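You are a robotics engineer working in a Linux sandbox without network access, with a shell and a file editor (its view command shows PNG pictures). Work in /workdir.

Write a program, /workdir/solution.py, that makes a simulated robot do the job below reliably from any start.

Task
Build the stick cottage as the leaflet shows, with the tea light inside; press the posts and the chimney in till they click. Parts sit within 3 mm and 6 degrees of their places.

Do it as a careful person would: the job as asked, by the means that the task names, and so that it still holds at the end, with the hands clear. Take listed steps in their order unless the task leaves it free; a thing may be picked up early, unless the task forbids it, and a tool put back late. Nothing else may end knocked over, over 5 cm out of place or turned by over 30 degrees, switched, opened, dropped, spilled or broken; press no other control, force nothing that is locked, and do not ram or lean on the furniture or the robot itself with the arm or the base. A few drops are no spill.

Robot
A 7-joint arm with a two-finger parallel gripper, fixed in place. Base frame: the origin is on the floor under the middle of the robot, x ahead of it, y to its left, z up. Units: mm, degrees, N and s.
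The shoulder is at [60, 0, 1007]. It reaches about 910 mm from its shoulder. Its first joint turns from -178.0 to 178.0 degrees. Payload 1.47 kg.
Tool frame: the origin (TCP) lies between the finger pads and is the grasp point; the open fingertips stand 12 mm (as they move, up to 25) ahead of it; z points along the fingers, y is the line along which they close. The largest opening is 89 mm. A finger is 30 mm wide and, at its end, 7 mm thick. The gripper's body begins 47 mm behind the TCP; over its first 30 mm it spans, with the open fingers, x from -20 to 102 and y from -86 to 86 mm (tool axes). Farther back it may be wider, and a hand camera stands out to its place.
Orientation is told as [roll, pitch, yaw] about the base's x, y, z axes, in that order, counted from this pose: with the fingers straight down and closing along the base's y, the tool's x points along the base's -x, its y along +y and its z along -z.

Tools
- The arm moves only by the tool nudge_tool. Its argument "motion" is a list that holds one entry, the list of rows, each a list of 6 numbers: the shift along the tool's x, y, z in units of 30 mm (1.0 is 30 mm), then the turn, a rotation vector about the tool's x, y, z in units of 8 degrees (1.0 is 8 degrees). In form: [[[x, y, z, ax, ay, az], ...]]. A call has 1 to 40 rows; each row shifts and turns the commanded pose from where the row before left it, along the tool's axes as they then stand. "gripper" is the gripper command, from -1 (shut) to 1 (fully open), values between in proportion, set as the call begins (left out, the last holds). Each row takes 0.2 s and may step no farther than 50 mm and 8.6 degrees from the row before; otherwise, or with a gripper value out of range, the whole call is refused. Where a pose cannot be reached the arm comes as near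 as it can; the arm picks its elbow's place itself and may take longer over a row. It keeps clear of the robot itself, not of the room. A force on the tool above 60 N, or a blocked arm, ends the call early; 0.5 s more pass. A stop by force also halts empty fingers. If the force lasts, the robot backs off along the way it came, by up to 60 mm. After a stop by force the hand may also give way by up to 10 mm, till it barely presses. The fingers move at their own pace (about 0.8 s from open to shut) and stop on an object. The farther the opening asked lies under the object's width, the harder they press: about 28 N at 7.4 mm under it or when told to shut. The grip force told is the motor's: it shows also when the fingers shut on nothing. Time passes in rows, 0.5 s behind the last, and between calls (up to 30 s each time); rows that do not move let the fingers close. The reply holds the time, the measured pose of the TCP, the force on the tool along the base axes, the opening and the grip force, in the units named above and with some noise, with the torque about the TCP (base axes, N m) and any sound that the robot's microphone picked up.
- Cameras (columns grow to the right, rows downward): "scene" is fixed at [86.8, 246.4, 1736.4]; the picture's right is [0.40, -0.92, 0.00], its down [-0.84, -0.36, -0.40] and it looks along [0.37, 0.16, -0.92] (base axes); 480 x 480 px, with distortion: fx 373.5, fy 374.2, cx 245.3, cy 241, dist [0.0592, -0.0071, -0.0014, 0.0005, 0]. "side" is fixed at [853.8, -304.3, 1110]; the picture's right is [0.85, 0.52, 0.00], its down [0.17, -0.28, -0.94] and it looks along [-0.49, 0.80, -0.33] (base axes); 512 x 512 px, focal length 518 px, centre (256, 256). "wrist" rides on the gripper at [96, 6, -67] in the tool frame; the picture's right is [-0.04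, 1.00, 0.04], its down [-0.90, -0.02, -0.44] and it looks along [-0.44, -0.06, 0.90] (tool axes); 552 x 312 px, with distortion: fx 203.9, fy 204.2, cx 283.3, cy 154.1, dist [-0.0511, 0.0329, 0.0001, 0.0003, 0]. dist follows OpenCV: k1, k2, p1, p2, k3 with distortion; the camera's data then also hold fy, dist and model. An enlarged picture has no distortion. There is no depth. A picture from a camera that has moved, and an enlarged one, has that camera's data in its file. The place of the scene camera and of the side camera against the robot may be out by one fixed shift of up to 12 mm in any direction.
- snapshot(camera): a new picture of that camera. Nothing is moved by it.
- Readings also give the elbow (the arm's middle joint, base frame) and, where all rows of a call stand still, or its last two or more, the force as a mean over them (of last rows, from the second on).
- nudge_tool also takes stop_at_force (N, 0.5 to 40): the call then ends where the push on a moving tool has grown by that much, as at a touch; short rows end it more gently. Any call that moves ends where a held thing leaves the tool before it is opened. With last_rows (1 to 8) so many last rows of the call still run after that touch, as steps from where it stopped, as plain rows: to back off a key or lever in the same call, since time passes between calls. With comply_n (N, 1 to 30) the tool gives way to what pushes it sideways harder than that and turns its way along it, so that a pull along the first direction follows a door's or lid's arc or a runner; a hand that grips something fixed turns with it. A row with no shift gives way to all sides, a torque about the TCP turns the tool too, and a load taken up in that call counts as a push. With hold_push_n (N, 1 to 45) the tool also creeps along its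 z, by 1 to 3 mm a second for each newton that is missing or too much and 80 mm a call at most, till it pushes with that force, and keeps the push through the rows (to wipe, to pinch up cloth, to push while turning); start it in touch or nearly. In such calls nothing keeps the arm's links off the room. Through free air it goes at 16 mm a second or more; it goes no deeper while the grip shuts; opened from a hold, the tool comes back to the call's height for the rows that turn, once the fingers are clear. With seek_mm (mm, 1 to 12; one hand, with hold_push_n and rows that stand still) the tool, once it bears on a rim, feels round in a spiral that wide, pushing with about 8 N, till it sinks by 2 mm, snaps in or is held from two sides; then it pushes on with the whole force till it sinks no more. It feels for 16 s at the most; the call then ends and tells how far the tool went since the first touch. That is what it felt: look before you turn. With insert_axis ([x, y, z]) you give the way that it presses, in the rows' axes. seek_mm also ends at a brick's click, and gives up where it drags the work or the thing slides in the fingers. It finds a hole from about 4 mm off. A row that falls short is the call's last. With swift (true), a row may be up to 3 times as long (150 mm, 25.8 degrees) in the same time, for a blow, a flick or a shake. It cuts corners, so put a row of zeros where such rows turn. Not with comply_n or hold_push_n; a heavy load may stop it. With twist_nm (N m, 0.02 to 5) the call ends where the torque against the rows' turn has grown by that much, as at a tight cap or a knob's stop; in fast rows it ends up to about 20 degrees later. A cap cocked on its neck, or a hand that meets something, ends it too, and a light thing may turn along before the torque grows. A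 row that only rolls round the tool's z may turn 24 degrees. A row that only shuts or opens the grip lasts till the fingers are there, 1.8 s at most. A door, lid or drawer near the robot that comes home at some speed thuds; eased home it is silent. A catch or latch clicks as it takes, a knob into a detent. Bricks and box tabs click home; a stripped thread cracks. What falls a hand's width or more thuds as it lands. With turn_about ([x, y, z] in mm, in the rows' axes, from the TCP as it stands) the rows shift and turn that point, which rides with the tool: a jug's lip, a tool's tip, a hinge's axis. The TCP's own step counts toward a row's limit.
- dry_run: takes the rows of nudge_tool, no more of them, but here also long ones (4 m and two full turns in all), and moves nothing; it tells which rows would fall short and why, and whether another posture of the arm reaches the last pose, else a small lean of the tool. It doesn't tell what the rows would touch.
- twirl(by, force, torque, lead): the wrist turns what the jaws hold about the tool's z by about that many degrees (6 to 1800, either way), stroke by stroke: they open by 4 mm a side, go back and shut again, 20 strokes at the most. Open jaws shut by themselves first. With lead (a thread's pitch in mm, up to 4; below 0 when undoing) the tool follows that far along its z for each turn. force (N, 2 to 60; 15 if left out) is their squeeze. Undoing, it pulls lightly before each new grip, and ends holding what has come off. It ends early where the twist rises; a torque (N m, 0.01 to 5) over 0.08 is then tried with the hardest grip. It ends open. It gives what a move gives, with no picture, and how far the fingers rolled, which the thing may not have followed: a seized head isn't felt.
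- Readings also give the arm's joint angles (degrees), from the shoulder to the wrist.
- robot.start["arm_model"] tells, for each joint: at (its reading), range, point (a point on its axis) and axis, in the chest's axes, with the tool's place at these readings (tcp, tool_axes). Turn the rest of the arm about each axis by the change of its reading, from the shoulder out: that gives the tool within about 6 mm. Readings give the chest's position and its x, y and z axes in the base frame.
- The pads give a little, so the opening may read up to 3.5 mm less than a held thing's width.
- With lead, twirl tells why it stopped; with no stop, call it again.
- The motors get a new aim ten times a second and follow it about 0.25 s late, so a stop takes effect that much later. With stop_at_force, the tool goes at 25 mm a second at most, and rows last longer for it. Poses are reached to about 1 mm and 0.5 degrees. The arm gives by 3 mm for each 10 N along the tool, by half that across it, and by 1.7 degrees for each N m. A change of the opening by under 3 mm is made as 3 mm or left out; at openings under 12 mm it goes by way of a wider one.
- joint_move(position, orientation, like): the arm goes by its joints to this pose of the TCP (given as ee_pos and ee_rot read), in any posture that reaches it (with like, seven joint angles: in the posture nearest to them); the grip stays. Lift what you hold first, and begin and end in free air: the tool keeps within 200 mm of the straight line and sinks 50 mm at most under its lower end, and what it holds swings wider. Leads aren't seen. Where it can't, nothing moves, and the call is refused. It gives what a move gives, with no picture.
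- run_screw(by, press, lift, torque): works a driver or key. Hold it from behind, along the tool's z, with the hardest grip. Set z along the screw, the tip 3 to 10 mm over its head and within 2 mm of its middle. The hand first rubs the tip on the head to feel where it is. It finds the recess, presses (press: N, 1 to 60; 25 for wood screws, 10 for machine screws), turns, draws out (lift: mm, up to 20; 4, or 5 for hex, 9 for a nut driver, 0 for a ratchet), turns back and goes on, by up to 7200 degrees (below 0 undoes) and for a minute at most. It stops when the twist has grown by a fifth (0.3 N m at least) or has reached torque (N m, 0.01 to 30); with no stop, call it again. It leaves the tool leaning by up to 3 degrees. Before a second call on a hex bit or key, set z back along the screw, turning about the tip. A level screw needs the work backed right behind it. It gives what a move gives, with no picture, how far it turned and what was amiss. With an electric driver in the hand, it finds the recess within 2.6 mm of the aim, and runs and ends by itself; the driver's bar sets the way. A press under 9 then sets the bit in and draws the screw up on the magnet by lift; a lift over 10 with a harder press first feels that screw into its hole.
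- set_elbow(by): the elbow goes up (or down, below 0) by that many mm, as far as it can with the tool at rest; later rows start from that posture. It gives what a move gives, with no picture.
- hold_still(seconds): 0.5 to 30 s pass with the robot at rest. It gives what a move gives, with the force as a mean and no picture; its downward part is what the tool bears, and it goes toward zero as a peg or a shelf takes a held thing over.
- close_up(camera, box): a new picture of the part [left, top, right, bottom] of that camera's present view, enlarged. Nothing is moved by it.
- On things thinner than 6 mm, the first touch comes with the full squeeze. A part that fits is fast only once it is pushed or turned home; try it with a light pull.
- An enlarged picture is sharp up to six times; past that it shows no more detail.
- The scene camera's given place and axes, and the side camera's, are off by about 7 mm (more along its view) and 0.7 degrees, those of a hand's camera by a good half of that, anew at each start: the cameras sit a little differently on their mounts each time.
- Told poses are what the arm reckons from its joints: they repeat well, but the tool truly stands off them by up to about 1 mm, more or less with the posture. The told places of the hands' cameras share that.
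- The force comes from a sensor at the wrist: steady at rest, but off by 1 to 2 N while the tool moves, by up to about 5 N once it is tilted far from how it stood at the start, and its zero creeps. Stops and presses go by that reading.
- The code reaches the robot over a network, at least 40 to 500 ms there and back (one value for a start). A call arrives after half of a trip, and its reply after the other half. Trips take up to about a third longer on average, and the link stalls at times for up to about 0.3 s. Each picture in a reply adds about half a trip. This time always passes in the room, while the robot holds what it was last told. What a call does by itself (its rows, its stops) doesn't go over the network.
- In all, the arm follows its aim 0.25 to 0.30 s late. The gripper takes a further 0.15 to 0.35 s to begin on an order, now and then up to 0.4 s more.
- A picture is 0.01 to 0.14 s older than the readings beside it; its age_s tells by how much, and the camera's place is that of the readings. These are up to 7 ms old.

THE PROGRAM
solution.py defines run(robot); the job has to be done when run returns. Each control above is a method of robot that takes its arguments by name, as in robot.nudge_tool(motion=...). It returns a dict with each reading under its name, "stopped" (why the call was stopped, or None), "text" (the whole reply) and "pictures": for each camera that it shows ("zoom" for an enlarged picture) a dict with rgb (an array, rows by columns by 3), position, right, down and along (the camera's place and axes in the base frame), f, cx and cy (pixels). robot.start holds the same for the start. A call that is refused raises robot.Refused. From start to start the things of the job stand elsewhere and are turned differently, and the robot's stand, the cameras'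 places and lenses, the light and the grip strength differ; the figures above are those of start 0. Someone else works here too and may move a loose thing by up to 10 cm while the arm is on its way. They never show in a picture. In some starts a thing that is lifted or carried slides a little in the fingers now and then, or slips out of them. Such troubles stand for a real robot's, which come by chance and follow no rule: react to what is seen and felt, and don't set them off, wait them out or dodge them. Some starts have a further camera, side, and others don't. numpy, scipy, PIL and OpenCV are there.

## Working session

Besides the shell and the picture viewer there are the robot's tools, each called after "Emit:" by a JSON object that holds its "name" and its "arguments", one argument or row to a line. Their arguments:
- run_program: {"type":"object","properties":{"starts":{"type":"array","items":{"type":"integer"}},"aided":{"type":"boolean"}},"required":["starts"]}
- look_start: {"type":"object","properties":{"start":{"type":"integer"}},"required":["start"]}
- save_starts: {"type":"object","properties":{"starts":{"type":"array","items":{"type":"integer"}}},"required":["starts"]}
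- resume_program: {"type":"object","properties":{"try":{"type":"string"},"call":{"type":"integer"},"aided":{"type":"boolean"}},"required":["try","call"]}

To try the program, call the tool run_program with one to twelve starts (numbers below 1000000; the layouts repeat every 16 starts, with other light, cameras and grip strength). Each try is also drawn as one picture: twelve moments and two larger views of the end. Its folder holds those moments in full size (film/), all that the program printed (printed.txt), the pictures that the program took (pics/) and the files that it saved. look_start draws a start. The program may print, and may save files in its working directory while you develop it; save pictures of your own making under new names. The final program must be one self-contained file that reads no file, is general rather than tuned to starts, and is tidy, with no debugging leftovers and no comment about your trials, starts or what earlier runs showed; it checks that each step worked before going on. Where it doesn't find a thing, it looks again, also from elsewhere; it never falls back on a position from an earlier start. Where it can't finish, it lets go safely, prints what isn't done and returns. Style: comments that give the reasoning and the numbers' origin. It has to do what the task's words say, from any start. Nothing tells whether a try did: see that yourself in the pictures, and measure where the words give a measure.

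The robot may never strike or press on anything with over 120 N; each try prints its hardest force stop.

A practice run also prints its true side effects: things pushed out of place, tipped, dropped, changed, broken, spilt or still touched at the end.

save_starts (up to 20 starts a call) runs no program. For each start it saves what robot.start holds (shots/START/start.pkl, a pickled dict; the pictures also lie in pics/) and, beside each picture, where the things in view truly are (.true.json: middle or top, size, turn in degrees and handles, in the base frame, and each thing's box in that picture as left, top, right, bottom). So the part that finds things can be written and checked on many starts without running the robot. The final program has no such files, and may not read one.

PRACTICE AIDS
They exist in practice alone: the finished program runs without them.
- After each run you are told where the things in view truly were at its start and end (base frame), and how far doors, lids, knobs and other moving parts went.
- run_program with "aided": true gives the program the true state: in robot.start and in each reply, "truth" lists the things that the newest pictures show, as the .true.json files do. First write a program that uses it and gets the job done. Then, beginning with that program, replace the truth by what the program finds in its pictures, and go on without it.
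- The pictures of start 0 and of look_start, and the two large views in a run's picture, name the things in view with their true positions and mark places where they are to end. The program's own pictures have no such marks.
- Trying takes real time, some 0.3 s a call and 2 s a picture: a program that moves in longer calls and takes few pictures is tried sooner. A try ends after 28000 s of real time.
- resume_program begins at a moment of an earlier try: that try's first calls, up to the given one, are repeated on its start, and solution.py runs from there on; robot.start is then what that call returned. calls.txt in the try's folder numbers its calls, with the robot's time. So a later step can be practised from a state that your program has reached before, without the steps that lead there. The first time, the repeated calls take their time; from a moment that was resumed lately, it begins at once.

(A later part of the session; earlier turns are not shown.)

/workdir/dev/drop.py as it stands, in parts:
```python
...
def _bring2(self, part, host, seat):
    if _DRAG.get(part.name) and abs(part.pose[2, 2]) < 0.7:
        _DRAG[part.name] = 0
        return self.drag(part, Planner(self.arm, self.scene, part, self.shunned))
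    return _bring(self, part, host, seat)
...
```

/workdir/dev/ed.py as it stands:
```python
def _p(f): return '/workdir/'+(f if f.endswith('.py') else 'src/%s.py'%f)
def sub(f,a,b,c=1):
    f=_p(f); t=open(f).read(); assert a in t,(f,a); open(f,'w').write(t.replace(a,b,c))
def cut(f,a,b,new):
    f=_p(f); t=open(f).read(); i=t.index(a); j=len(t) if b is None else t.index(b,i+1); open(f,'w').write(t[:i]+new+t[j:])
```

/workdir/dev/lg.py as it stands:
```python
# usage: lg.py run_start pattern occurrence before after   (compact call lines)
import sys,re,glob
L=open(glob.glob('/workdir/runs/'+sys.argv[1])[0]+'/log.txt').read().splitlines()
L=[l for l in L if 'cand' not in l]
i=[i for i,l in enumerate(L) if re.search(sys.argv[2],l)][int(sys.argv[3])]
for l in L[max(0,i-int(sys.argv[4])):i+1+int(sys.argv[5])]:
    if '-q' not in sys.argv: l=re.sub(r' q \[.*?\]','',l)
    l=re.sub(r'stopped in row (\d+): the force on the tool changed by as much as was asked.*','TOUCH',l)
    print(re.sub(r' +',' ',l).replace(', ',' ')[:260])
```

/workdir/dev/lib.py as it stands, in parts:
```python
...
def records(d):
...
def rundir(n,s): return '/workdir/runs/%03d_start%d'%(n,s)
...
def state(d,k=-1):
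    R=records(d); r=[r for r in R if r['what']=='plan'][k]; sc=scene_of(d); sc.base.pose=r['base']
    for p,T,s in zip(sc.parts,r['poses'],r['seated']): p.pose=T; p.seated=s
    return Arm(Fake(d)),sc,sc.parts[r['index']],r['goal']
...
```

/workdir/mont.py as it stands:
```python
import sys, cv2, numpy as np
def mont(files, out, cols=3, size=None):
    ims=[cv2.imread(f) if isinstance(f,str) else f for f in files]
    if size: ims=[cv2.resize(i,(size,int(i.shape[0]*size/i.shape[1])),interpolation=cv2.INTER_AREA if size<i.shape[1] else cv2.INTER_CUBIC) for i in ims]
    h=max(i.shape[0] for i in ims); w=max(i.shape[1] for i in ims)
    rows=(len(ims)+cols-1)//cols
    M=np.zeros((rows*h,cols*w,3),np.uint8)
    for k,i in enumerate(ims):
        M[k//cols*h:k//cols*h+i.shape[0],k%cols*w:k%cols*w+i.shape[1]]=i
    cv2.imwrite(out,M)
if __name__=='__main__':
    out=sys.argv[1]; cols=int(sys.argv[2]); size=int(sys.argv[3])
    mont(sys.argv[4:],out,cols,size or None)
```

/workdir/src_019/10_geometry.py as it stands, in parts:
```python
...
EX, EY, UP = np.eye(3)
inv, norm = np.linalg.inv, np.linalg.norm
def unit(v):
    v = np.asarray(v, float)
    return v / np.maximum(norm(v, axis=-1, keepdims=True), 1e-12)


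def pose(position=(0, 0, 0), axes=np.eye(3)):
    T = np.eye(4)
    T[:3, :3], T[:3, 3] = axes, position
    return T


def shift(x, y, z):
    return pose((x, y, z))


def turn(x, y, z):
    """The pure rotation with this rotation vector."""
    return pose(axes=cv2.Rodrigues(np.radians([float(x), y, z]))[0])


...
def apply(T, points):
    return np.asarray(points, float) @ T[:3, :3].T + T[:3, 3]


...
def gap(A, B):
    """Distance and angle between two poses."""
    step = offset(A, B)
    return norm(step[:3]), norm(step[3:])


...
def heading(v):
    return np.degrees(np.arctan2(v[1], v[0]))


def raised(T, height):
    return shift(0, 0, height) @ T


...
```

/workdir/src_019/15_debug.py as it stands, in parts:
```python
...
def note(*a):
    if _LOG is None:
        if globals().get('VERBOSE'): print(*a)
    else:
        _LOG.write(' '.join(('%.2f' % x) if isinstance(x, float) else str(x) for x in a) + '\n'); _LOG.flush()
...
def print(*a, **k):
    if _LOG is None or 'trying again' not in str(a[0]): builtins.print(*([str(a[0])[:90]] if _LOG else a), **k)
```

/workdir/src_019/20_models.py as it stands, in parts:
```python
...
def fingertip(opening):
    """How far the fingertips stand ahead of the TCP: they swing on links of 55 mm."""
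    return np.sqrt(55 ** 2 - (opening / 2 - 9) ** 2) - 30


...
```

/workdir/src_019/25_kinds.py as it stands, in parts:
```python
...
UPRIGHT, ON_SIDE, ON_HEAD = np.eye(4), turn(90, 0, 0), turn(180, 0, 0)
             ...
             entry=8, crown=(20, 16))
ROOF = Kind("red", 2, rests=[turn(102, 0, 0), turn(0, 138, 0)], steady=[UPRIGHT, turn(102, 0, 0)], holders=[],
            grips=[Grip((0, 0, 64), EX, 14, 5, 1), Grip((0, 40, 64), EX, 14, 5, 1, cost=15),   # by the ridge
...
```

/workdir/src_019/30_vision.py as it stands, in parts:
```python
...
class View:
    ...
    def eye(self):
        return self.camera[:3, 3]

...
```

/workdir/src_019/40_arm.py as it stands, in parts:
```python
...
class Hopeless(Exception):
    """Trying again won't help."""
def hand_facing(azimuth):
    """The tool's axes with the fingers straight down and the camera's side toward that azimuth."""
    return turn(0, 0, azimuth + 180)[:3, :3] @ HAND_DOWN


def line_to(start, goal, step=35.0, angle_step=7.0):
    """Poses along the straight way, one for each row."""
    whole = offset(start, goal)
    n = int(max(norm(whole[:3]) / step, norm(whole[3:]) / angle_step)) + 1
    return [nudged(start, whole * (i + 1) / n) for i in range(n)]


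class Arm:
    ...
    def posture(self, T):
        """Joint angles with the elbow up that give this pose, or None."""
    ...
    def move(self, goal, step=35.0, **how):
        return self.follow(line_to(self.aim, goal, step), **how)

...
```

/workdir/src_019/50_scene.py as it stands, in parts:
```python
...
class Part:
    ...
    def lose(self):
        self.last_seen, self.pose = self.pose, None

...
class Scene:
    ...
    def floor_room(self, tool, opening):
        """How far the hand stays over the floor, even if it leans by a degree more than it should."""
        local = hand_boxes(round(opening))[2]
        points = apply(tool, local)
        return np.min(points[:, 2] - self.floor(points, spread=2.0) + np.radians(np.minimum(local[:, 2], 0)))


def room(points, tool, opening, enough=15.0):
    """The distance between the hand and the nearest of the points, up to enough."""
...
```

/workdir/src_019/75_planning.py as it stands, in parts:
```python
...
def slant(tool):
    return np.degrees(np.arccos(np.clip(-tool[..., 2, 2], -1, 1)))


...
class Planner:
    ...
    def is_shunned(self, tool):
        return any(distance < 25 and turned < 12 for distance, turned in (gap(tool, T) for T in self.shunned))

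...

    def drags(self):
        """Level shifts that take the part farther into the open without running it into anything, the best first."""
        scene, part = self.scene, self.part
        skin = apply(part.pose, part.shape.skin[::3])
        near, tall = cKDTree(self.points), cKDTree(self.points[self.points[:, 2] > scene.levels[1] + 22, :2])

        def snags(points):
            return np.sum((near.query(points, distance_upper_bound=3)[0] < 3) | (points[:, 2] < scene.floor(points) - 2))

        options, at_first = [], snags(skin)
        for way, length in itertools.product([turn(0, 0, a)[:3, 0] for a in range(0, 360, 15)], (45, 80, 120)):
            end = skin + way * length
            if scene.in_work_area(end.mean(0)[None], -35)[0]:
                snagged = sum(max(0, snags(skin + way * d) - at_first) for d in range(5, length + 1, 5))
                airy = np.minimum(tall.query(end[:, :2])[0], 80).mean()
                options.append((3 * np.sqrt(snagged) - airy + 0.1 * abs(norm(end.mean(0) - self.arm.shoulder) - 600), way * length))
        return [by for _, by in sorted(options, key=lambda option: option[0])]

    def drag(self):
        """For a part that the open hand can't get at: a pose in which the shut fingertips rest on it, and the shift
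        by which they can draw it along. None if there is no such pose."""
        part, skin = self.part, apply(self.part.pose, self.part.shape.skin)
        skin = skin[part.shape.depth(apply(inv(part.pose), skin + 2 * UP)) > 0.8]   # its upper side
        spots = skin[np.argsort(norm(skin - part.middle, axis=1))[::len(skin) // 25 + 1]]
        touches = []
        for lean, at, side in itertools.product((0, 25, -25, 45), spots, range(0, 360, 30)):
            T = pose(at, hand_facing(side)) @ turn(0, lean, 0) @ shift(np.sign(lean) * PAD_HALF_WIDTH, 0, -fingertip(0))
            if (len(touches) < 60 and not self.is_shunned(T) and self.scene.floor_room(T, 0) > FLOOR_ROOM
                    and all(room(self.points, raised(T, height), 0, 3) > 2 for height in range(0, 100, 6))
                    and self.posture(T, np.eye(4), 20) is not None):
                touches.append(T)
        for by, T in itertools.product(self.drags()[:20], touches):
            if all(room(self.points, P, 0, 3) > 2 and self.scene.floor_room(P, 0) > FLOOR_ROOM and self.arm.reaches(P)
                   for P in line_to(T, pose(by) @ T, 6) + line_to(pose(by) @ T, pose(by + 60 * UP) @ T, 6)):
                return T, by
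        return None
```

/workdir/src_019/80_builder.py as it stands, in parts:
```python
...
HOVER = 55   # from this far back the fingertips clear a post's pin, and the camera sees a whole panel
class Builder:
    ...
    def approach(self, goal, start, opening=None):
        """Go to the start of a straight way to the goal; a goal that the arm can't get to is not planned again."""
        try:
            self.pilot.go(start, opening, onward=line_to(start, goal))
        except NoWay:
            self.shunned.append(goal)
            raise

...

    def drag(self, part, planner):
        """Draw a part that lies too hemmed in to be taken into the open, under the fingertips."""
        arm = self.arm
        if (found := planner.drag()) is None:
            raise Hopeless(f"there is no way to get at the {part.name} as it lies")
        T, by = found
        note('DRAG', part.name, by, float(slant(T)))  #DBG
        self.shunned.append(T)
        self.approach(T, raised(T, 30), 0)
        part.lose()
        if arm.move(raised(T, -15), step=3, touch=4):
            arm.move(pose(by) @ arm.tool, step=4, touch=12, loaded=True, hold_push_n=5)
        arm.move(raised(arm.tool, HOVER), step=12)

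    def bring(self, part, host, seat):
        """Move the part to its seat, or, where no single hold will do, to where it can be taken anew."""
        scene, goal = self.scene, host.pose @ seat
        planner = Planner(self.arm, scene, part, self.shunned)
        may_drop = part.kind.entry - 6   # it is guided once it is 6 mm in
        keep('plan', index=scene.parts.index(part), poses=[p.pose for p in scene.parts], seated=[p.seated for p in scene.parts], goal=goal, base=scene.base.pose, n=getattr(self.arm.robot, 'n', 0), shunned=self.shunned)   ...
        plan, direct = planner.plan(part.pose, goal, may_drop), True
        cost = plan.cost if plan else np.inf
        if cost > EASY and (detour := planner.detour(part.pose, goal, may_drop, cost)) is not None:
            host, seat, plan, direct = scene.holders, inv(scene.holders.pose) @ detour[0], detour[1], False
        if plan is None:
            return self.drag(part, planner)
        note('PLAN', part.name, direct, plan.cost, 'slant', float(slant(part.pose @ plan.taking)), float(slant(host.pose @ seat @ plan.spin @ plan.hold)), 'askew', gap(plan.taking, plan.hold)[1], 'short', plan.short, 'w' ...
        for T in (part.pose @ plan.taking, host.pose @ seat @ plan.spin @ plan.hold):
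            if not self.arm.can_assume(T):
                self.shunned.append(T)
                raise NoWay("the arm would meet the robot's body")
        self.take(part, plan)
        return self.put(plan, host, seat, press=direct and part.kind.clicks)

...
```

```bash
cd /workdir && export OMP_NUM_THREADS=1 OPENBLAS_NUM_THREADS=1 && python3 dev/sm.py 19; tail -20 runs/019_start300/log.txt | cut -c1-200; grep -c DRAG runs/019_*/log.txt
```

```text
300(L12) t2453 snaps 4 FAIL creep 0.7 n13 worst 314.2 fence tilt 180| post@145:DROP; s0.91; s0.88; post:detour; post@217:DROP; s0.86; post@347:SLIP; s0.88; post:detour; tea @442:DROP; s0.84; plai@506:SLIP; plai@507:SLIP; s0.84; plai@546:SLID; wind@571:DROP; s0.70; s0.75; wind:detour; wind@634:there is no clear way for the arm; wind:detour; wind@641:the window panel isn't where it was; s0.82; s0.75; s0.77; wind:detour; wind@744:SLIP; s0.79; wind:detour; wind@778:the window panel isn't where it was; s0.83; s0.76; s0.76; s0.79; s0.78; s0.74; s0.77; wind:detour; wind@1024:SLID; !! Hopeless the window panel won't go into its place; door@1077:DROP; s0.87; roof@1146:DROP; s0.24; s0.25; s0.26; s0.23; s0.47; s0.21; s0.64; roof@1335:there is no clear way for the arm; roof@1336:there is no clear way for the arm; roof@1337:there is no clear way for the arm; roof@1338:there is no clear way for the arm; roof@1339:there is no clear way for the arm; roof@1340:there is no clear way for the arm; roof@1341:there is no clear way for the arm; roof@1342:there is no clear way for the arm; roof@1343:there is no clear way for the arm; roof@1344:there is no clear way for the arm; roof@1345:there is no clear way for the arm; s0.23; s0.23; s0.24; s0.22; s0.24; s0.24; s0.24; s0.22; s0.27; s0.30; s0.26; !! Hopeless the roof is nowhere to be seen; !! ValueError: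 matmul: Input operand 0 does not have enough dimensions (has 0, gufunc core with signature (n?,k),
301(L13) t1598 snaps 5 BUILT creep 1.4 n13 worst 16.2 light tilt 66| post@142:DROP; s0.88; s0.71; post@216:DROP; s0.87; tea @365:DROP; s0.70; plai@432:DROP; s0.80; wind@496:DROP; s0.71; wind@529:the arm fell short of its aim; s0.79; wind:detour; wind@562:there is no clear way for the arm; wind:detour; door@647:DROP; s0.79; door:detour; door@726:rim; door@729:the door panel isn't where it was; s0.69; roof@794:DROP; s0.71; s0.75; chim@890:DROP; s0.68; chim:detour; chim@929:SLID; fenc@997:DROP; s0.71
302(L14) t1767 snaps 5 BUILT creep 1.3 n13 worst 84.1 panel tilt 77| post@153:DROP; s0.91; s0.78; post:detour; post@229:DROP; s0.88; tea @389:DROP; s0.68; tea :detour; tea @432:SLID; tea :detour; tea @481:SLIP; s0.82; tea :detour; tea :detour; plai@594:DROP; s0.75; s0.75; !! Hopeless there is no way to get at the plain wall as it lies; wind@664:DROP; s0.73; s0.73; wind:detour; wind:detour; door@839:DROP; s0.66; roof@928:DROP; s0.70; s0.84; chim:detour; chim@1028:DROP; s0.84; fenc@1108:DROP; s0.77; s0.71; fenc:detour; fenc@1188:rim; fenc@1197:rim; fenc@1208:rim
303(L15) t2018 snaps 5 BUILT creep 1.0 n13 worst 1.7 fence tilt 0| post@137:DROP; s0.87; s0.87; post:detour; post@212:DROP; s0.91; s0.90; post:detour; tea @433:DROP; s0.71; tea @471:the fingers didn't close on the tea light; s0.69; plai@539:DROP; s0.74; wind@593:the window panel isn't where it was; s0.87; wind@627:the arm fell short of its aim; s0.76; wind:detour; wind@668:DROP; s0.89; s0.80; s0.79; s0.77; s0.88; s0.79; wind:detour; wind@867:the fingers didn't close on the window panel; s0.87; wind:detour; door@980:DROP; s0.73; door:detour; door@1019:SLID; roof@1067:DROP; s0.81; s0.76; chim@1162:DROP; s0.88; chim:detour; fenc@1253:DROP;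 s0.77; fenc@1308:the fence isn't where it was; s0.72; s0.76; fenc:detour; fenc:detour; fenc@1411:rim; fenc@1421:rim; fenc@1433:rim
   cand roof [  2.  32. 110.] 3 0.70 0.07
   cand roof [  1.  32. 127.] 2 0.70 0.10
   cand roof [  2.  32. 113.] 177 0.70 0.08
searched roof 0.26 [300.78 434.66 870.31]
Hopeless the roof is nowhere to be seen
Traceback (most recent call last):
  File "solution.py", line 2076, in run
    builder.carry_out(to_do[0])
    ~~~~~~~~~~~~~~~~~^^^^^^^^^^
  File "solution.py", line 2107, in _carry_out
    try: _carry(self, step)
         ~~~~~~^^^^^^^^^^^^
  File "solution.py", line 2014, in carry_out
    part = min((p for p in scene.parts if p.name == step.part and not p.seated),
  File "solution.py", line 2015, in <lambda>
    key=lambda p: gap(p.pose, host.pose @ seat)[0])
                              ~~~~~~~~~~^~~~~~
ValueError: matmul: Input operand 0 does not have enough dimensions (has 0, gufunc core with signature (n?,k),(k,m?)->(n?,m?) requires 1)

runs/019_start300/log.txt:22
runs/019_start301/log.txt:3
runs/019_start302/log.txt:5
runs/019_start303/log.txt:10
```

```bash
cd /workdir && export OMP_NUM_THREADS=1 OPENBLAS_NUM_THREADS=1 && grep -n "spotted roof\|searched roof" runs/019_start300/log.txt | head -12; python3 dev/lg.py 019_start300 "searched roof" 0 3 0; cat dev/show.py dev/near.py; grep -B3 "spotted roof" runs/019_start300/log.txt
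```

```text
112:spotted roof 0.85
1456:searched roof 0.24 [305.24 448.27 861.15]
1495:searched roof 0.25 [301.72 435.74 848.49]
1538:searched roof 0.26 [310.94 451.52 856.03]
1575:searched roof 0.23 [307.08 444.08 846.71]
1626:searched roof 0.47 [450.99 342.81 771.01]
1666:searched roof 0.21 [322.09 435.8  887.94]
1717:searched roof 0.64 [451.05 342.73 771.18]
1817:searched roof 0.23 [301.42 441.24 866.45]
1856:searched roof 0.23 [306.65 444.83 883.84]
1896:searched roof 0.24 [298.49 441.11 869.21]
1933:searched roof 0.22 [296.48 458.98 855.66]
 pic 482
 pic 483
 pic 484
searched roof 0.24 [305.24 448.27 861.15]
# usage: show.py rundir cols i j k ...
import sys; sys.path.insert(0,'/workdir/dev')
from lib import *
d=glob.glob('/workdir/runs/'+sys.argv[1])[0]; P=pics(d)
idx=[]
for a in sys.argv[3:]:
    if '-' in a[1:]: x,y=a.split('-'); idx+=list(range(int(x),min(int(y)+1,len(P))))
    else: idx.append(int(a))
ims=[]
for i in idx:
    im=np.ascontiguousarray(view_of(P[i]).raw[...,::-1]); cv2.putText(im,str(i),(5,20),0,.7,(0,0,255),2); ims.append(im)
mont(ims,'/workdir/v/show.png',int(sys.argv[2]))
# pictures that show a point: near.py run start first last x y z [count]
import sys; sys.path.insert(0,'/workdir/dev')
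from lib import *
ims=[]
for a in sys.argv[1:]:
    n,s,i,j,x,y,z,k=map(int,a.split(',')); P=pics(rundir(n,s)); c=np.array([x,y,z],float); o=[]
    for p in P[i:j+1]:
        v=view_of(p); q=v.project(c)
        if v.holds(q,5): im=np.ascontiguousarray(v.raw[...,::-1]); cv2.putText(im,str(p['n']),(5,20),0,.7,(0,0,255),2); cv2.circle(im,tuple(q.astype(int).tolist()),4,(255,0,255),1); o.append((v.grain(c)*(1+.3*(not v.holds(q,60))),p['n'],im))
    ims+=[x[2] for x in sorted(o)[:k]]
mont(ims,'/workdir/v/show.png',3)
   cand roof [227.  77.  33.] 0 0.89 0.82
   cand roof [227.  76.  33.] 0 0.89 0.82
   cand roof [227.  76.  19.] 176 0.89 0.13
spotted roof 0.85
```

View /workdir/runs/019_start300/film.png

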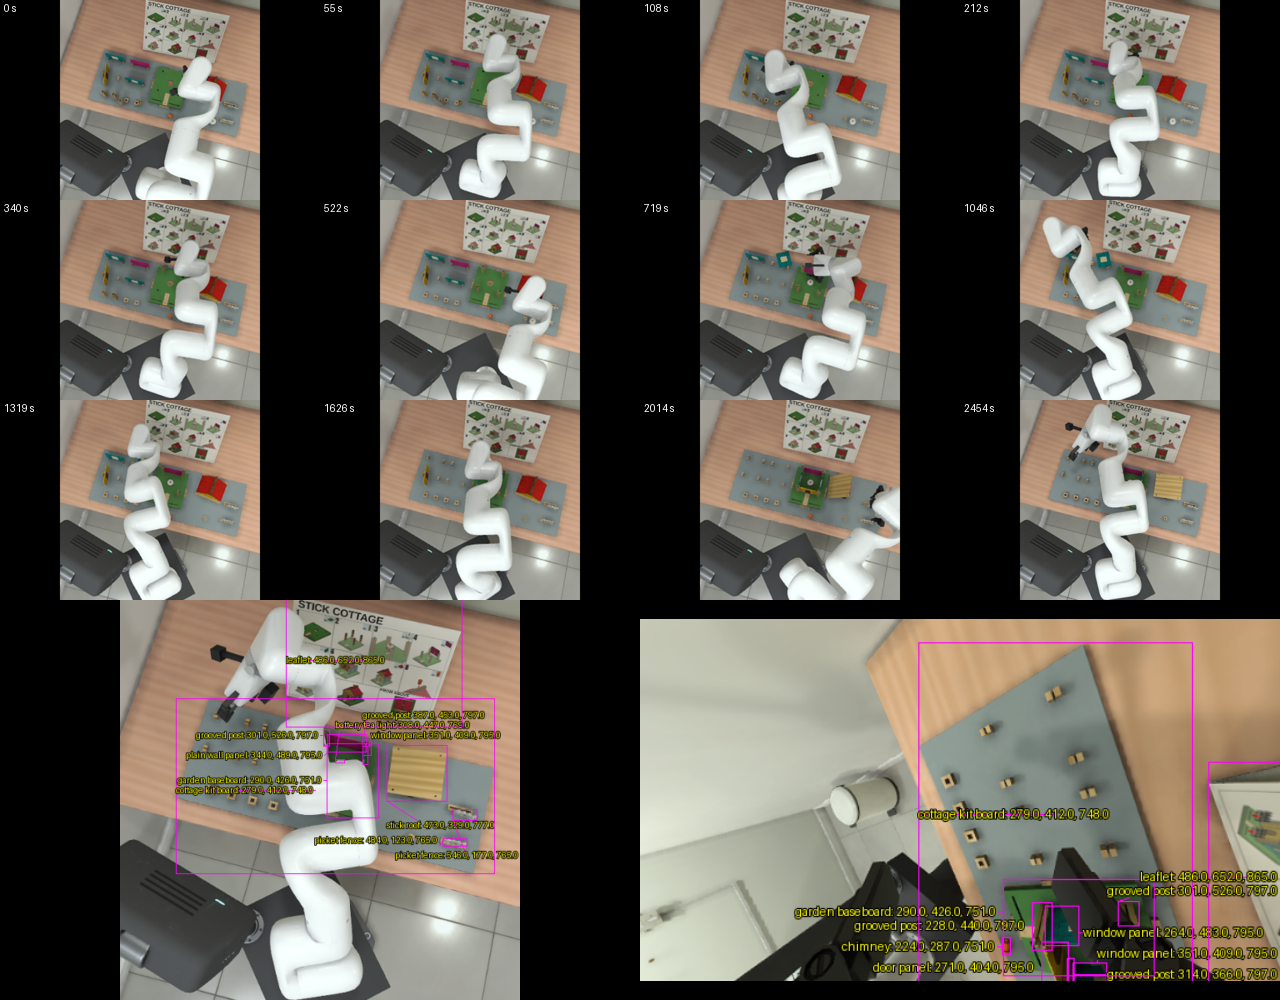

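```bash
cd /workdir && python3 dev/lg.py 019_start300 "searched roof 0.64" 0 7 14 -q; echo ...; python3 dev/lg.py 019_start300 "MISHAP there is no clear" -1 3 14 -q
```

```text
 pic 576
 .1326 t1987/2622 [295.0 97.3 1030.2] [0.1 -7.0 67.0] F [-0.4 -1.1 0.4] w 88.80 q [0 -51 11 146 15 80 118] {'out of reach approached as far as the arm can': 'row 1'}
 .1328 t1991/2624 [459.9 154.8 1031.0] [-0.3 -7.0 152.2] F [-0.1 -0.8 0.4] w 88.80 q [13 -5 4 112 5 78 44] 
 pic 577
 pic 578
 pic 579
 pic 580
searched roof 0.64 [451.05 342.73 771.18]
DRAG roof [ 38.97 -22.5 0. ] 0.00
 no route
 .1334 t2016/2662 [461.9 154.7 1074.6] [-0.3 -7.0 152.1] F [-0.3 -0.8 0.3] w 88.80 q [13 -5 4 104 5 85 45] 
 .1335 t2017/2663 [408.3 284.5 1074.1] [0.2 0.0 -180.0] F [-0.9 -0.5 0.5] w 88.80 q [39 -5 0 105 0 80 39] 
 no route
MISHAP there is no clear way for the arm
DRAG roof [ 38.97 -22.5 0. ] 0.00
 no route
 .1336 t2020/2665 [408.8 283.7 1073.8] [0.1 0.1 -150.1] F [-0.5 -0.9 0.4] w 88.80 q [40 -5 0 105 0 79 9] 
 no route
MISHAP there is no clear way for the arm
DRAG roof [ 38.97 -22.5 0. ] 0.00
 no route
 .1337 t2022/2668 [409.0 283.4 1073.7] [0.1 0.1 -120.0] F [-0.4 -0.8 0.3] w 88.80 q [40 -5 -1 106 0 79 -20] 
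...
 no route
 .1345 t2048/2692 [409.0 284.0 1073.7] [0.1 0.0 150.0] F [-0.3 -0.8 0.3] w 88.80 q [37 -5 1 105 0 80 69] 
 no route
MISHAP there is no clear way for the arm
DRAG roof [ 38.97 -22.5 0. ] 0.00
 .1347 t2058/2700 [429.5 346.9 853.2] [-0.1 0.0 179.9] F [-0.4 -0.8 0.2] w 0.00 q [38 15 4 117 -1 47 44] 
 .1348 t2060/2702 [429.4 346.8 836.1] [-0.2 0.0 179.9] F [-0.6 -0.5 0.6] w 0.00 q [38 16 4 118 -1 44 44] TOUCH
 .1349 t2063/2708 [470.1 323.6 834.9] [-0.1 0.1 179.8] F [-0.4 -2.1 3. ] w 0.00 q [35 19 3 115 -1 45 39] 
 .1350 t2065/2711 [470.7 324.1 888.0] [-0.2 0.0 179.9] F [-0.6 -0.5 -0.1] w 0.00 q [35 14 3 111 0 53 39] 
 .1352 t2067/2714 [470.2 324.2 1031.4] [0.0 0.1 179.8] F [-0.4 -0.8 0.2] w 0.00 q [34 8 4 96 0 75 39] 
 .1353 t2070/2716 [569.4 290.5 1029.7] [0.2 -7.0 156.5] F [-0.4 -0.7 0.2] w 88.80 q [28 27 0 69 5 87 50] 
 pic 581
 pic 582
 pic 583
 pic 584
 .1359 t2074/2720 [408.3 220.8 1030.1] [-0.1 -7.3 71.3] F [-0.5 -0.9 0.3] w 88.80 q [30 -17 0 125 5 66 136] 
 pic 585
 pic 586
```

```bash
cd /workdir && for s in 300 301 302 303; do grep -E "^(DRAG|searched|PLAN .* False|MISHAP)" runs/019_start$s/log.txt | grep -B1 -A1 DRAG | cut -c1-90 | sed 's/  */ /g' | head -34; echo =====; done
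```

```text
searched post 0.91 [287.13 537.22 765.32]
DRAG post [ 11.65 -43.47 0. ] 0.00
searched post 0.88 [297.16 508.22 765.02]
--
searched window panel 0.70 [237.81 638.43 751.13]
DRAG window panel [-43.47 11.65 0. ] 0.00
searched window panel 0.75 [235.22 639.62 750.28]
--
searched window panel 0.82 [241.76 648.07 750.6 ]
DRAG window panel [-84.85 -84.85 0. ] 0.00
searched window panel 0.75 [240.3 648.64 744.03]
DRAG window panel [-31.82 -31.82 0. ] 0.00
searched window panel 0.77 [235.89 648.78 745.84]
--
searched window panel 0.83 [243.01 648.75 744.18]
DRAG window panel [-45. 0. 0.] 0.00
searched window panel 0.76 [240.93 649.34 744.48]
DRAG window panel [ 11.65 -43.47 0. ] 0.00
searched window panel 0.76 [239.72 649.92 744.81]
DRAG window panel [ -0. -45. 0.] 0.00
searched window panel 0.79 [238.88 649.72 743.7 ]
DRAG window panel [ 11.65 -43.47 0. ] 0.00
searched window panel 0.78 [241.79 648.89 744.22]
DRAG window panel [-45. 0. 0.] 0.00
searched window panel 0.74 [241.09 649.07 745.07]
DRAG window panel [-11.65 -43.47 0. ] 0.00
searched window panel 0.77 [238.26 648.67 745.67]
--
searched roof 0.64 [451.05 342.73 771.18]
DRAG roof [ 38.97 -22.5 0. ] 0.00
MISHAP there is no clear way for the arm
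DRAG roof [ 38.97 -22.5 0. ] 0.00
MISHAP there is no clear way for the arm
DRAG roof [ 38.97 -22.5 0. ] 0.00
=====
searched post 0.88 [307.41 168.34 744.66]
DRAG post [ 84.85 -84.85 0. ] 0.00
searched post 0.71 [307.92 167.48 745.15]
--
searched window panel 0.71 [471.83 215.64 769.63]
DRAG window panel [ 0. 120. 0.] 0.00
MISHAP the arm fell short of its aim
--
searched roof 0.71 [517.38 190.57 874.92]
DRAG chimney [ 11.65 -43.47 0. ] 0.00
searched chimney 0.75 [ 483.57 -119.43 745.27]
=====
searched post 0.91 [272.56 483.74 763.05]
DRAG post [31.82 31.82 0. ] 0.00
searched post 0.78 [273.88 488.64 762.16]
--
searched plain wall 0.75 [419.49 492.73 754.3 ]
DRAG plain wall [-45. 0. 0.] 0.00
searched plain wall 0.75 [414.73 503.8 749.83]
--
searched window panel 0.73 [219.17 503.75 761.32]
DRAG window panel [11.65 43.47 0. ] 0.00
searched window panel 0.73 [220.71 500.8 762.28]
--
searched roof 0.70 [443.2 314.02 826.88]
DRAG chimney [ 84.85 -84.85 0. ] 0.00
searched chimney 0.84 [528.02 30.26 755.04]
--
searched fence 0.77 [443.04 219.18 749.01]
DRAG fence [84.85 84.85 0. ] 0.00
searched fence 0.71 [443.47 219.24 749.36]
=====
searched post 0.87 [595.01 463.2 750.4 ]
DRAG post [-31.82 -31.82 0. ] 0.00
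searched post 0.87 [571.27 439.18 750.53]
--
searched post 0.91 [512.61 497.57 750.47]
DRAG post [-56.57 56.57 0. ] 0.00
searched post 0.90 [471. 541.15 750.3 ]
--
searched window panel 0.87 [439.97 434.62 754.77]
DRAG window panel [ 22.5 -38.97 0. ] 0.00
MISHAP the arm fell short of its aim
--
searched window panel 0.89 [446.74 274.78 745.09]
DRAG window panel [ 11.65 -43.47 0. ] 0.00
searched window panel 0.80 [450.77 274.34 745.97]
DRAG window panel [ 11.65 -43.47 0. ] 0.00
searched window panel 0.79 [448.66 268.89 744.79]
DRAG window panel [ 11.65 -43.47 0. ] 0.00
searched window panel 0.77 [449.06 268.91 745.41]
DRAG window panel [ 11.65 -43.47 0. ] 0.00
searched window panel 0.88 [459.23 247.11 746.22]
DRAG window panel [ 60. -103.92 0. ] 0.00
searched window panel 0.79 [461.12 243.89 746.32]
--
searched roof 0.81 [702.45 186.23 783.51]
DRAG chimney [-69.28 -40. 0. ] 25.00
searched chimney 0.76 [800.81 -91.24 742.4 ]
--
searched fence 0.72 [801.3 29.2 753.08]
DRAG fence [-115.91 31.06 0. ] 25.00
searched fence 0.76 [763.33 36.64 744.93]
=====
```

```bash
cd /workdir && for k in 2 4 5 6 7; do python3 dev/lg.py 019_start300 "^DRAG" $k 0 4; done;  python3 dev/lg.py 019_start301 "^DRAG" 0 0 4; python3 dev/lg.py 019_start302 "^DRAG" 4 0 4;  python3 dev/lg.py 019_start303 "^DRAG" 1 0 4; python3 dev/lg.py 019_start303 "^DRAG" 3 0 4; python3 dev/lg.py 019_start303 "^DRAG" 5 0 4; python3 dev/lg.py 019_start303 "^DRAG" 6 0 4
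```

```text
DRAG window panel [-84.85 -84.85 0. ] 0.00
 .672 t853/1090 [243.6 647.8 804.7] [-0.2 -0.1 -30.2] F [-0.4 0.1 0.3] w 0.00 
 .673 t856/1094 [243.9 649.3 770.6] [-0.2 0.0 -29.7] F [-0.3 -0.1 1.5] w 0.00 TOUCH
 .674 t860/1100 [215.1 621.4 771.6] [0.2 0.0 -29.8] F [-1.7 -0.6 2.7] w 0.00 TOUCH
 .675 t861/1102 [216.0 621.5 826.9] [0.3 -0.1 -29.8] F [-0.7 0. 0.4] w 0.00 
DRAG window panel [-45. 0. 0.] 0.00
 .807 t1116/1456 [243.0 652.4 797.7] [0.3 0.0 29.9] F [-0.6 -0.4 0.3] w 0.00 
 .808 t1119/1459 [243.2 651.8 770.7] [0.3 0.0 29.9] F [-0.7 -0.8 1.3] w 0.00 TOUCH
 .809 t1122/1466 [198.1 652.0 769.3] [0.1 0.0 30.2] F [1.4 0. 4. ] w 0.00 
 .810 t1124/1468 [197.4 652.2 821.6] [0.1 0.0 30.2] F [-0.6 -0.5 0.3] w 0.00 
DRAG window panel [ 11.65 -43.47 0. ] 0.00
 .840 t1186/1564 [241.6 652.1 798.5] [0.0 0.2 59.8] F [-0.8 -0.2 0.3] w 0.00 
 .841 t1190/1567 [242.1 652.3 770.9] [0.0 0.2 59.8] F [-0.5 0. 1. ] w 0.00 TOUCH
 .842 t1193/1574 [253.8 610.5 771.7] [0.2 -0.1 59.9] F [-1.8 2. 5.1] w 0.00 
 .843 t1195/1576 [254.5 610.9 824.8] [0.2 -0.2 60.3] F [-0.8 0.1 0.2] w 0.00 
DRAG window panel [ -0. -45. 0.] 0.00
 .871 t1253/1663 [227.2 666.0 799.0] [0.0 -0.2 -59.9] F [-0.7 0.1 0.1] w 0.00 
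 .872 t1256/1666 [227.5 666.6 770.4] [0.0 -0.2 -59.9] F [-0.5 0.2 1.3] w 0.00 TOUCH
 .873 t1259/1672 [226.1 624.1 771.7] [0.4 0.4 -60.2] F [-0.7 3.1 5.6] w 0.00 
 .874 t1261/1674 [225.7 623.5 823.3] [0.4 0.4 -60.2] F [-0.7 -0.3 0.2] w 0.00 
DRAG window panel [ 11.65 -43.47 0. ] 0.00
 .901 t1319/1767 [246.4 642.4 800.3] [0.1 -0.3 90.1] F [-0.7 -0.1 0.4] w 0.00 
 .902 t1322/1770 [246.4 642.6 771.0] [0.1 -0.3 90.1] F [-0.6 -0.2 1.4] w 0.00 TOUCH
 .903 t1325/1775 [255.3 612.5 771.6] [-0.1 -0.1 89.7] F [-0.4 -1.2 2.5] w 0.00 TOUCH
 .904 t1327/1778 [254.4 613.6 826.9] [-0.1 -0.3 89.8] F [-0.6 -0.3 0.1] w 0.00 
DRAG post [ 84.85 -84.85 0. ] 0.00
 .171 t234/275 [305.8 170.9 806.9] [0.1 0.0 180.0] F [ 0.3 -0.2 0.1] w 0.00 
 .172 t237/279 [305.9 171.2 776.4] [0.1 0.0 180.0] F [ 0.2 -0.2 0. ] w 0.00 TOUCH
 .173 t239/282 [313.1 163.7 776.5] [0.1 -0.1 179.9] F [ 0.5 -0.8 0.8] w 0.00 TOUCH
 .174 t241/284 [312.2 164.7 831.6] [0.1 0.0 180.0] F [ 0.2 -0.2 -0.1] w 0.00 
DRAG fence [84.85 84.85 0. ] 0.00
 .1138 t1585/2021 [441.2 216.9 803.6] [0.0 0.2 -180.0] F [-0.9 0. -1. ] w 0.00 
 .1139 t1588/2025 [441.5 217.5 774.8] [-0.1 0.2 -180.0] F [-1.2 -0.5 -0.2] w 0.00 TOUCH
 .1140 t1590/2029 [449.4 224.4 774.9] [-0.1 0.1 -180.0] F [-0.8 -0.3 -0.9] w 0.00 TOUCH
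 .1141 t1592/2031 [448.9 224.2 829.7] [-0.1 0.2 -180.0] F [-1.1 -0.2 -1.2] w 0.00 
DRAG post [-56.57 56.57 0. ] 0.00
 .240 t277/333 [514.6 501.6 812.3] [-0.3 -0.2 -150.1] F [ 0.1 -0.5 -0.4] w 0.00 
 .241 t281/337 [513.7 502.7 782.0] [0.0 -0.1 -150.0] F [0.2 0.1 0. ] w 0.00 TOUCH
 .242 t286/350 [457.6 558.4 781.9] [0.0 -0.1 -150.0] F [ 1.4 -2. 5.1] w 0.00 
 .243 t288/352 [457.6 557.4 834.8] [0.0 0.0 -150.1] F [ 0. -0.5 0.1] w 0.00 
DRAG window panel [ 11.65 -43.47 0. ] 0.00
 .698 t876/1118 [442.5 276.3 800.1] [-0.1 -0.1 179.7] F [-0.1 -0.3 -0.6] w 0.00 
 .699 t879/1122 [442.5 276.9 771.3] [-0.1 -0.1 179.7] F [-0.6 -0.8 0.2] w 0.00 TOUCH
 .700 t882/1129 [453.6 236.2 771.6] [0.0 0.1 179.8] F [ 0. -1.9 2.2] w 0.00 TOUCH
 .701 t884/1131 [453.7 237.8 826.8] [-0.1 0.2 180.0] F [-0.1 -0.8 -0.5] w 0.00 
DRAG window panel [ 11.65 -43.47 0. ] 0.00
 .762 t999/1313 [445.1 270.9 799.9] [0.1 -0.3 -90.2] F [-0.2 -0.7 -0.3] w 0.00 
 .763 t1002/1317 [445.6 270.7 771.2] [0.1 -0.3 -90.3] F [-0.4 -1.1 0.8] w 0.00 TOUCH
 .764 t1005/1323 [454.8 236.6 771.6] [-0.4 -0.2 -90.4] F [ 0.3 -2.8 2.8] w 0.00 TOUCH
 .765 t1007/1325 [454.1 239.4 826.8] [-0.3 -0.1 -90.2] F [ 0.2 -0.6 -0.3] w 0.00 
DRAG window panel [ 11.65 -43.47 0. ] 0.00
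 .792 t1055/1396 [564.0 151.2 918.3] [-28.2 38.6 -97.7] F [0.9 0.2 1.4] w 88.80 {'out of reach approached as far as the arm can': 'row 1'}
 .794 t1060/1399 [445.5 270.9 800.3] [0.2 0.1 -60.2] F [-0.3 -0.7 -0.1] w 0.00 
 .795 t1063/1402 [444.7 270.5 771.3] [0.2 0.1 -60.2] F [-0.5 -0.8 0.7] w 0.00 TOUCH
 .796 t1066/1408 [455.9 228.4 771.0] [0.4 0.3 -60.1] F [-1.7 2.3 5.7] w 0.00 
```

```bash
cd /workdir && export OMP_NUM_THREADS=1 OPENBLAS_NUM_THREADS=1 && python3 dev/lg.py 019_start300 "MISHAP the window panel isn't" 0 13 0; echo; python3 dev/lg.py 019_start300 "MISHAP the window panel isn't" 1 11 0; echo; python3 dev/lg.py 019_start300 "^ +.744 " 0 14 1
```

```text
 .634 t754/938 [256.9 450.3 1074.0] [-25.2 14.1 -114.0] F [-0.4 -0. 0.2] w 88.80 
MISHAP there is no clear way for the arm
PLAN window panel False 97.68 slant 49.89 13.02 askew 24.00 short 0 w 4.90
 .638 t789/992 [186.1 561.6 806.2] [50.0 -0.5 -12.3] F [-0.5 0.1 0.1] w 11.80 
 pic 243
confirm [ 1.53 -2.32 -0.25 -0.12 1.12 -1.11] 0.67
 shown 0.96
 .640 t790/993 [189.3 571.8 796.9] [49.7 0.6 -12.8] F [-0.4 0.2 0.3] w 11.80 
 .641 t793/996 [194.9 601.1 771.9] [49.7 0.6 -13.3] F [-0.6 0. 0.2] w 11.80 
 pic 244
confirm [-0.2 -0.38 -0.05 0.04 0.17 -0.12] 0.38
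 shown 0.97
 shown 0.12
MISHAP the window panel isn't where it was

PLAN window panel False 82.36 slant 49.90 19.76 askew 24.00 short 0 w 4.90
 .775 t1051/1369 [164.7 571.8 806.3] [49.4 -3.9 -29.9] F [-0.6 -0.7 0.3] w 11.80 
 pic 311
confirm [ 0.18 -1.37 -0.4 0.22 0.77 -0.62] 0.70
 shown 0.99
 .777 t1052/1371 [170.5 581.3 798.9] [49.8 -3.4 -30.4] F [-0.6 -0.7 0.1] w 11.80 
 .778 t1055/1374 [188.1 605.5 772.6] [49.5 -2.8 -30.4] F [-1.7 -1.7 3.3] w 11.80 
 pic 312
confirm [ 0.06 -0.3 -0.27 -0.05 -0.02 -0.17] 0.47
 shown 0.99
 shown 0.27
MISHAP the window panel isn't where it was

 pic 292
searched window panel 0.77 [235.89 648.78 745.84]
PLAN window panel False 111.21 slant 22.74 46.98 askew 0.00 short 0 w 74.68
 .738 t984/1281 [238.4 616.3 824.3] [5.9 -22.1 76.7] F [-0.4 0.2 0.3] w 88.80 
 pic 293
confirm [ 0.73 0.21 -1.03 -0.12 -1.36 0.44] 0.81
 shown 0.99
 .740 t985/1283 [235.0 617.0 808.2] [4.6 -22.1 77.8] F [-0.1 0. 0.4] w 88.80 
 .741 t988/1284 [233.2 617.2 768.4] [4.6 -22.1 77.7] F [-0.3 0.2 0.3] w 88.80 
 pic 294
confirm [-0.01 0.58 -1.5 0.17 -0.07 -0.07] 0.81
 shown 0.99
 shown 0.99
 .743 t991/1290 [233.3 617.1 768.6] [4.6 -22.1 77.7] F [-0.3 0. 0.5] w 74.40 
 .744 t994/1294 [232.3 616.9 823.9] [4.6 -22.2 77.8] F [-0.6 0.3 0. ] w 58.80 stopped in row 12: the held thing left the tool; the commanded pose is now the measured one 
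MISHAP stopped in row 12: the held thing left the tool; the commanded pose is now the measured one
```

```bash
cd /workdir && export OMP_NUM_THREADS=1 OPENBLAS_NUM_THREADS=1 && python3 dev/show.py 019_start300 2 243 244 293 294 311 312
```

```text
(no output)
```

View /workdir/v/show.png

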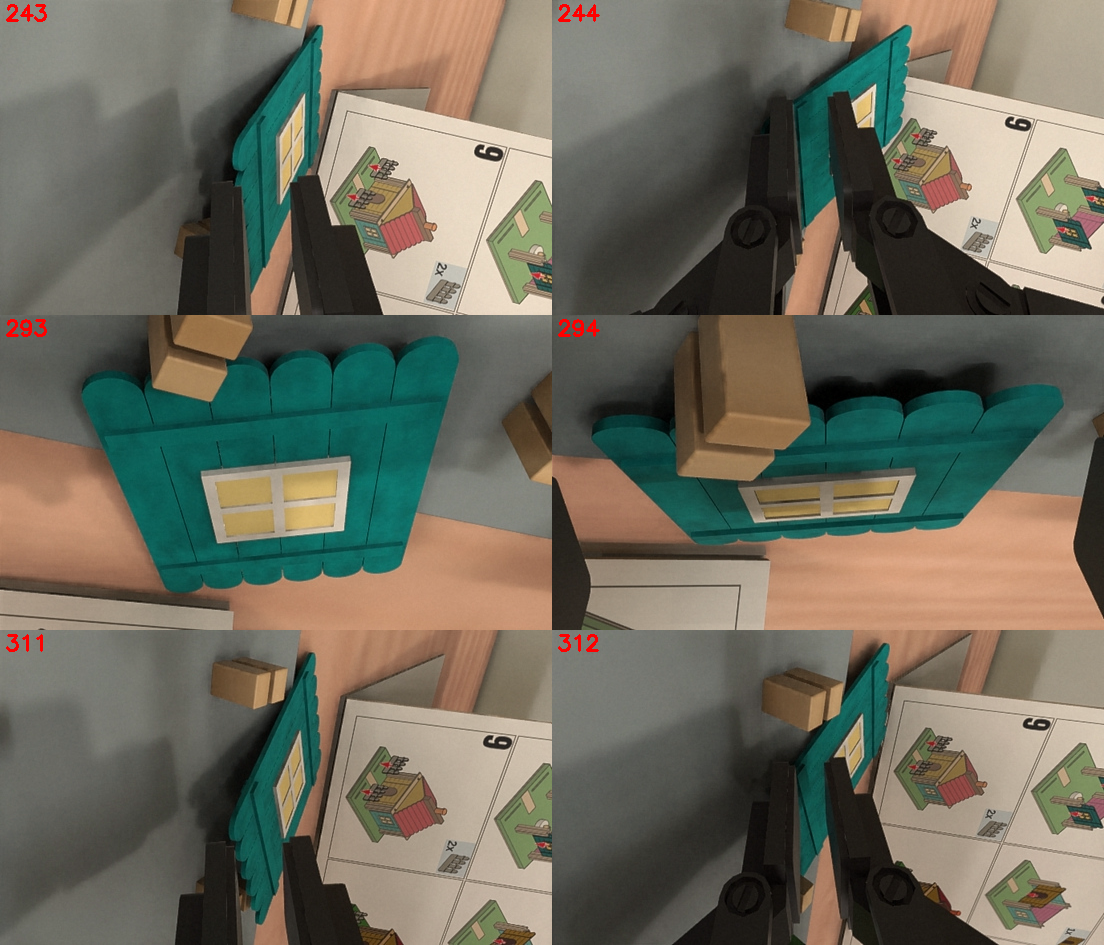

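```bash
cd /workdir && export OMP_NUM_THREADS=1 OPENBLAS_NUM_THREADS=1 && python3 - <<'E'
import sys; sys.path.insert(0,'dev')
from ed import *
sub('75_planning','    def drags(self):','    def ways_out(self):')
cut('75_planning','    def drag(self):',None,'''    def shove(self):
        """For a part that the open hand can't get at: a pose in which the shut fingertips stand on the floor beside it,
        and the shift by which they can push it into the open. None if there is no such pose."""
        scene, skin = self.scene, apply(self.part.pose, self.part.shape.skin)

        def passes(points, start, end):
            return all(room(points, T, 0, 3) > 2 for T in line_to(end, start, 6)[::-1])

        leans = (UPRIGHT, turn(0, 25, 0), turn(0, -25, 0), turn(18, 0, 0), turn(-18, 0, 0), turn(0, 45, 0))
        for by, lean, side in itertools.product(self.ways_out()[:30], leans, (90, -90, 0, 180, 45, -45, 135, -135)):
            way = unit(by)
            T = pose(self.part.middle, hand_facing(heading(way) + side)) @ lean @ shift(0, 0, -fingertip(0))
            for _ in range(50):
                T = pose(-3 * way) @ T
                T = raised(T, 0.5 - scene.floor_room(T, 0))
                if passes(skin, T, raised(T, 100)):
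                    break
            end = pose(by) @ T
            if (room(skin, pose(12 * way) @ T, 0) == 0 and not self.is_shunned(T)
                    and all(scene.floor_room(P, 0) > 0 for P in line_to(T, end, 6))
                    and passes(self.points, T, end)
                    and all(passes(self.points, P, raised(P, 100)) and self.posture(P, np.eye(4), 20) is not None
                            for P in (T, end))):
                return T, by
        return None


''')
cut('80_builder','    def drag(self, part, planner):','    def bring(','''    def shove(self, part, planner):
        """Push a part that lies too hemmed in to be taken into the open, with the shut fingertips."""
        arm = self.arm
        if (found := planner.shove()) is None:
            raise Hopeless(f"there is no way to get at the {part.name} as it lies")
        T, by = found
        note('DRAG', part.name, by, float(slant(T)))  #DBG
        self.shunned.append(T)
        self.approach(T, raised(T, 30), 0)
        part.lose()
        arm.move(raised(T, -6), step=3, touch=3)
        arm.move(pose(by + 0.5 * UP) @ arm.tool, step=5, touch=6)
        arm.move(pose(HOVER * UP - 5 * unit(by)) @ arm.tool, step=12)

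''')
sub('80_builder','return self.drag(part, planner)','return self.shove(part, planner)')
sub('dev/drop.py','self.drag(','self.shove(')
sub('25_kinds','rests=[turn(102, 0, 0), turn(0, 138, 0)]','rests=[turn(102, 0, 0), turn(0, 138, 0), ON_HEAD]')
E
cat > dev/sh.py <<'E'
import sys,re; sys.path.insert(0,'/workdir/dev')
from lib import *
for a in sys.argv[1:]:
    n,s=map(int,a.split(':')); d=rundir(n,s); R=[r for r in records(d) if r['what']=='plan']; last=None
    for k,r in enumerate(R):
        T=r['poses'][r['index']]
        if T[2,2]>.7 or (last is not None and gap(T,last)[0]<12): continue
        last=T
        arm,sc,part,goal=state(d,k); t=time.time(); f=Planner(arm,sc,part).shove()
        print(a,k,part.name[:6],apply(inv(sc.kit),part.middle).round(),None if f is None else ((f[1]@sc.kit[:3,:3]).round(),round(slant(f[0]))),'%.0fs'%(time.time()-t),flush=True)
E
(timeout 560 python3 dev/sh.py 19:300 19:301 > /tmp/a.txt 2>&1 &) ; timeout 560 python3 dev/sh.py 19:302 19:303; sleep 10; cat /tmp/a.txt
```

```text
19:302 1 post [-116.   60.   16.] (array([40., 21., -0.]), 0) 2s
19:302 2 post [31. -3. 23.] (array([-55., 107.,   0.]), 0) 1s
19:302 7 tea li [-11.  52.  28.] (array([  -6., -120.,   -0.]), 0) 1s
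19:302 8 tea li [389. 121.  17.] (array([ 81., -89.,  -0.]), 0) 1s
19:302 10 tea li [344.  63.  13.] (array([14., 43., -0.]), 25) 1s
19:302 11 tea li [391. 120.  17.] (array([ 81., -89.,  -0.]), 0) 1s
19:302 14 plain  [-11. 161.   8.] None 23s
19:302 17 window [-163.   33.   16.] (array([-45.,   2.,   0.]), 0) 3s
19:302 18 window [-73. -11.  69.] (array([-43.,  14.,   0.]), 18) 29s
19:302 19 window [57. 88. 69.] None 36s
19:302 24 roof [127.  45.  80.] (array([24., 38., -0.]), 25) 55s
19:302 25 chimne [ 380. -109.    8.] (array([120.,  -6.,  -0.]), 25) 1s
19:302 26 chimne [-10. -79.  24.] (array([-117.,  -25.,    0.]), 25) 1s
19:302 28 fence [191. -25.   3.] (array([  6., 120.,   0.]), 0) 1s
19:303 1 post [-117.   72.    8.] (array([ 6., 45.,  0.]), 25) 1s
19:303 2 post [-200.   62.    8.] (array([-79., -10.,  -0.]), 0) 1s
19:303 3 post [-259.   56.    8.] (array([45., -6.,  0.]), 18) 3s
19:303 14 window [-195.  -37.   11.] (array([45., -6.,  0.]), 0) 1s
19:303 15 window [ -64. -127.    2.] (array([ 41., -18.,   0.]), 25) 1s
19:303 19 window [ -35. -134.    4.] (array([119., -17.,   0.]), 0) 1s
19:303 21 window [ -41. -157.    1.] (array([119.,  15.,   0.]), 0) 1s
19:303 22 window [-71. -13.  66.] (array([-41.,  18.,  -0.]), 45) 31s
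19:303 25 door p [-151.  -21.   18.] (array([-42., -17.,  -0.]), 45) 2s
19:303 26 door p [-71.  -9.  65.] (array([-41.,  18.,  -0.]), 18) 32s
19:303 29 chimne [442. -73.  -0.] (array([-11., -79.,  -0.]), 25) 1s
19:303 30 chimne [361. -63.   8.] None 13s
19:303 31 chimne [-329.  -46.    8.] (array([ 74., -31.,   0.]), 0) 1s
19:303 35 fence [318. -24.   2.] (array([-119.,  -15.,   -0.]), 25) 1s
19:303 36 fence [ 135. -104.    2.] (array([ 35., -28.,   0.]), 0) 1s
19:300 1 post [-49.  86.  22.] (array([45., -3., -0.]), 0) 1s
19:300 2 post [181. -35.   8.] (array([-41., -20.,  -0.]), 0) 1s
19:300 6 post [-234.  -45.    8.] (array([ 20., -41.,  -0.]), 25) 1s
19:300 7 post [151. -75.   8.] (array([ 20., -41.,  -0.]), 0) 1s
19:300 13 window [-181.  145.    8.] (array([ 42., -15.,  -0.]), 0) 1s
19:300 17 window [-187.  152.    3.] (array([-118.,  -22.,   -0.]), 0) 20s
19:300 18 window [-182.  144.    8.] (array([ 42., -15.,  -0.]), 0) 1s
19:300 19 window [-182.  157.    2.] None 23s
19:300 26 window [-57. -26.  67.] None 36s
19:300 29 door p [-299.  -13.   19.] (array([-20.,  41.,   0.]), 25) 1s
19:300 31 roof [176.  61.  29.] (array([44.,  8.,  0.]), 25) 2s
19:301 1 post [ -75. -141.    9.] (array([117.,  24.,   0.]), 0) 1s
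19:301 2 post [ -58. -128.    8.] (array([120.,  -7.,   0.]), 0) 1s
19:301 11 window [-45.  42.  35.] (array([-44.,  -9.,  -0.]), 18) 16s
19:301 13 window [58. 91. 69.] None 37s
19:301 16 door p [ 16. -61.  19.] (array([ -5., -80.,  -0.]), 0) 1s
19:301 17 door p [-74. -13.  71.] (array([-38.,  25.,   0.]), 25) 33s
19:301 21 chimne [ 261. -152.    9.] (array([ 43., -14.,  -0.]), 0) 1s
19:301 22 chimne [129. -25.   9.] (array([44., 67.,  0.]), 0) 1s
19:301 23 chimne [-345.   40.    9.] (array([44.,  9.,  0.]), 0) 1s
```

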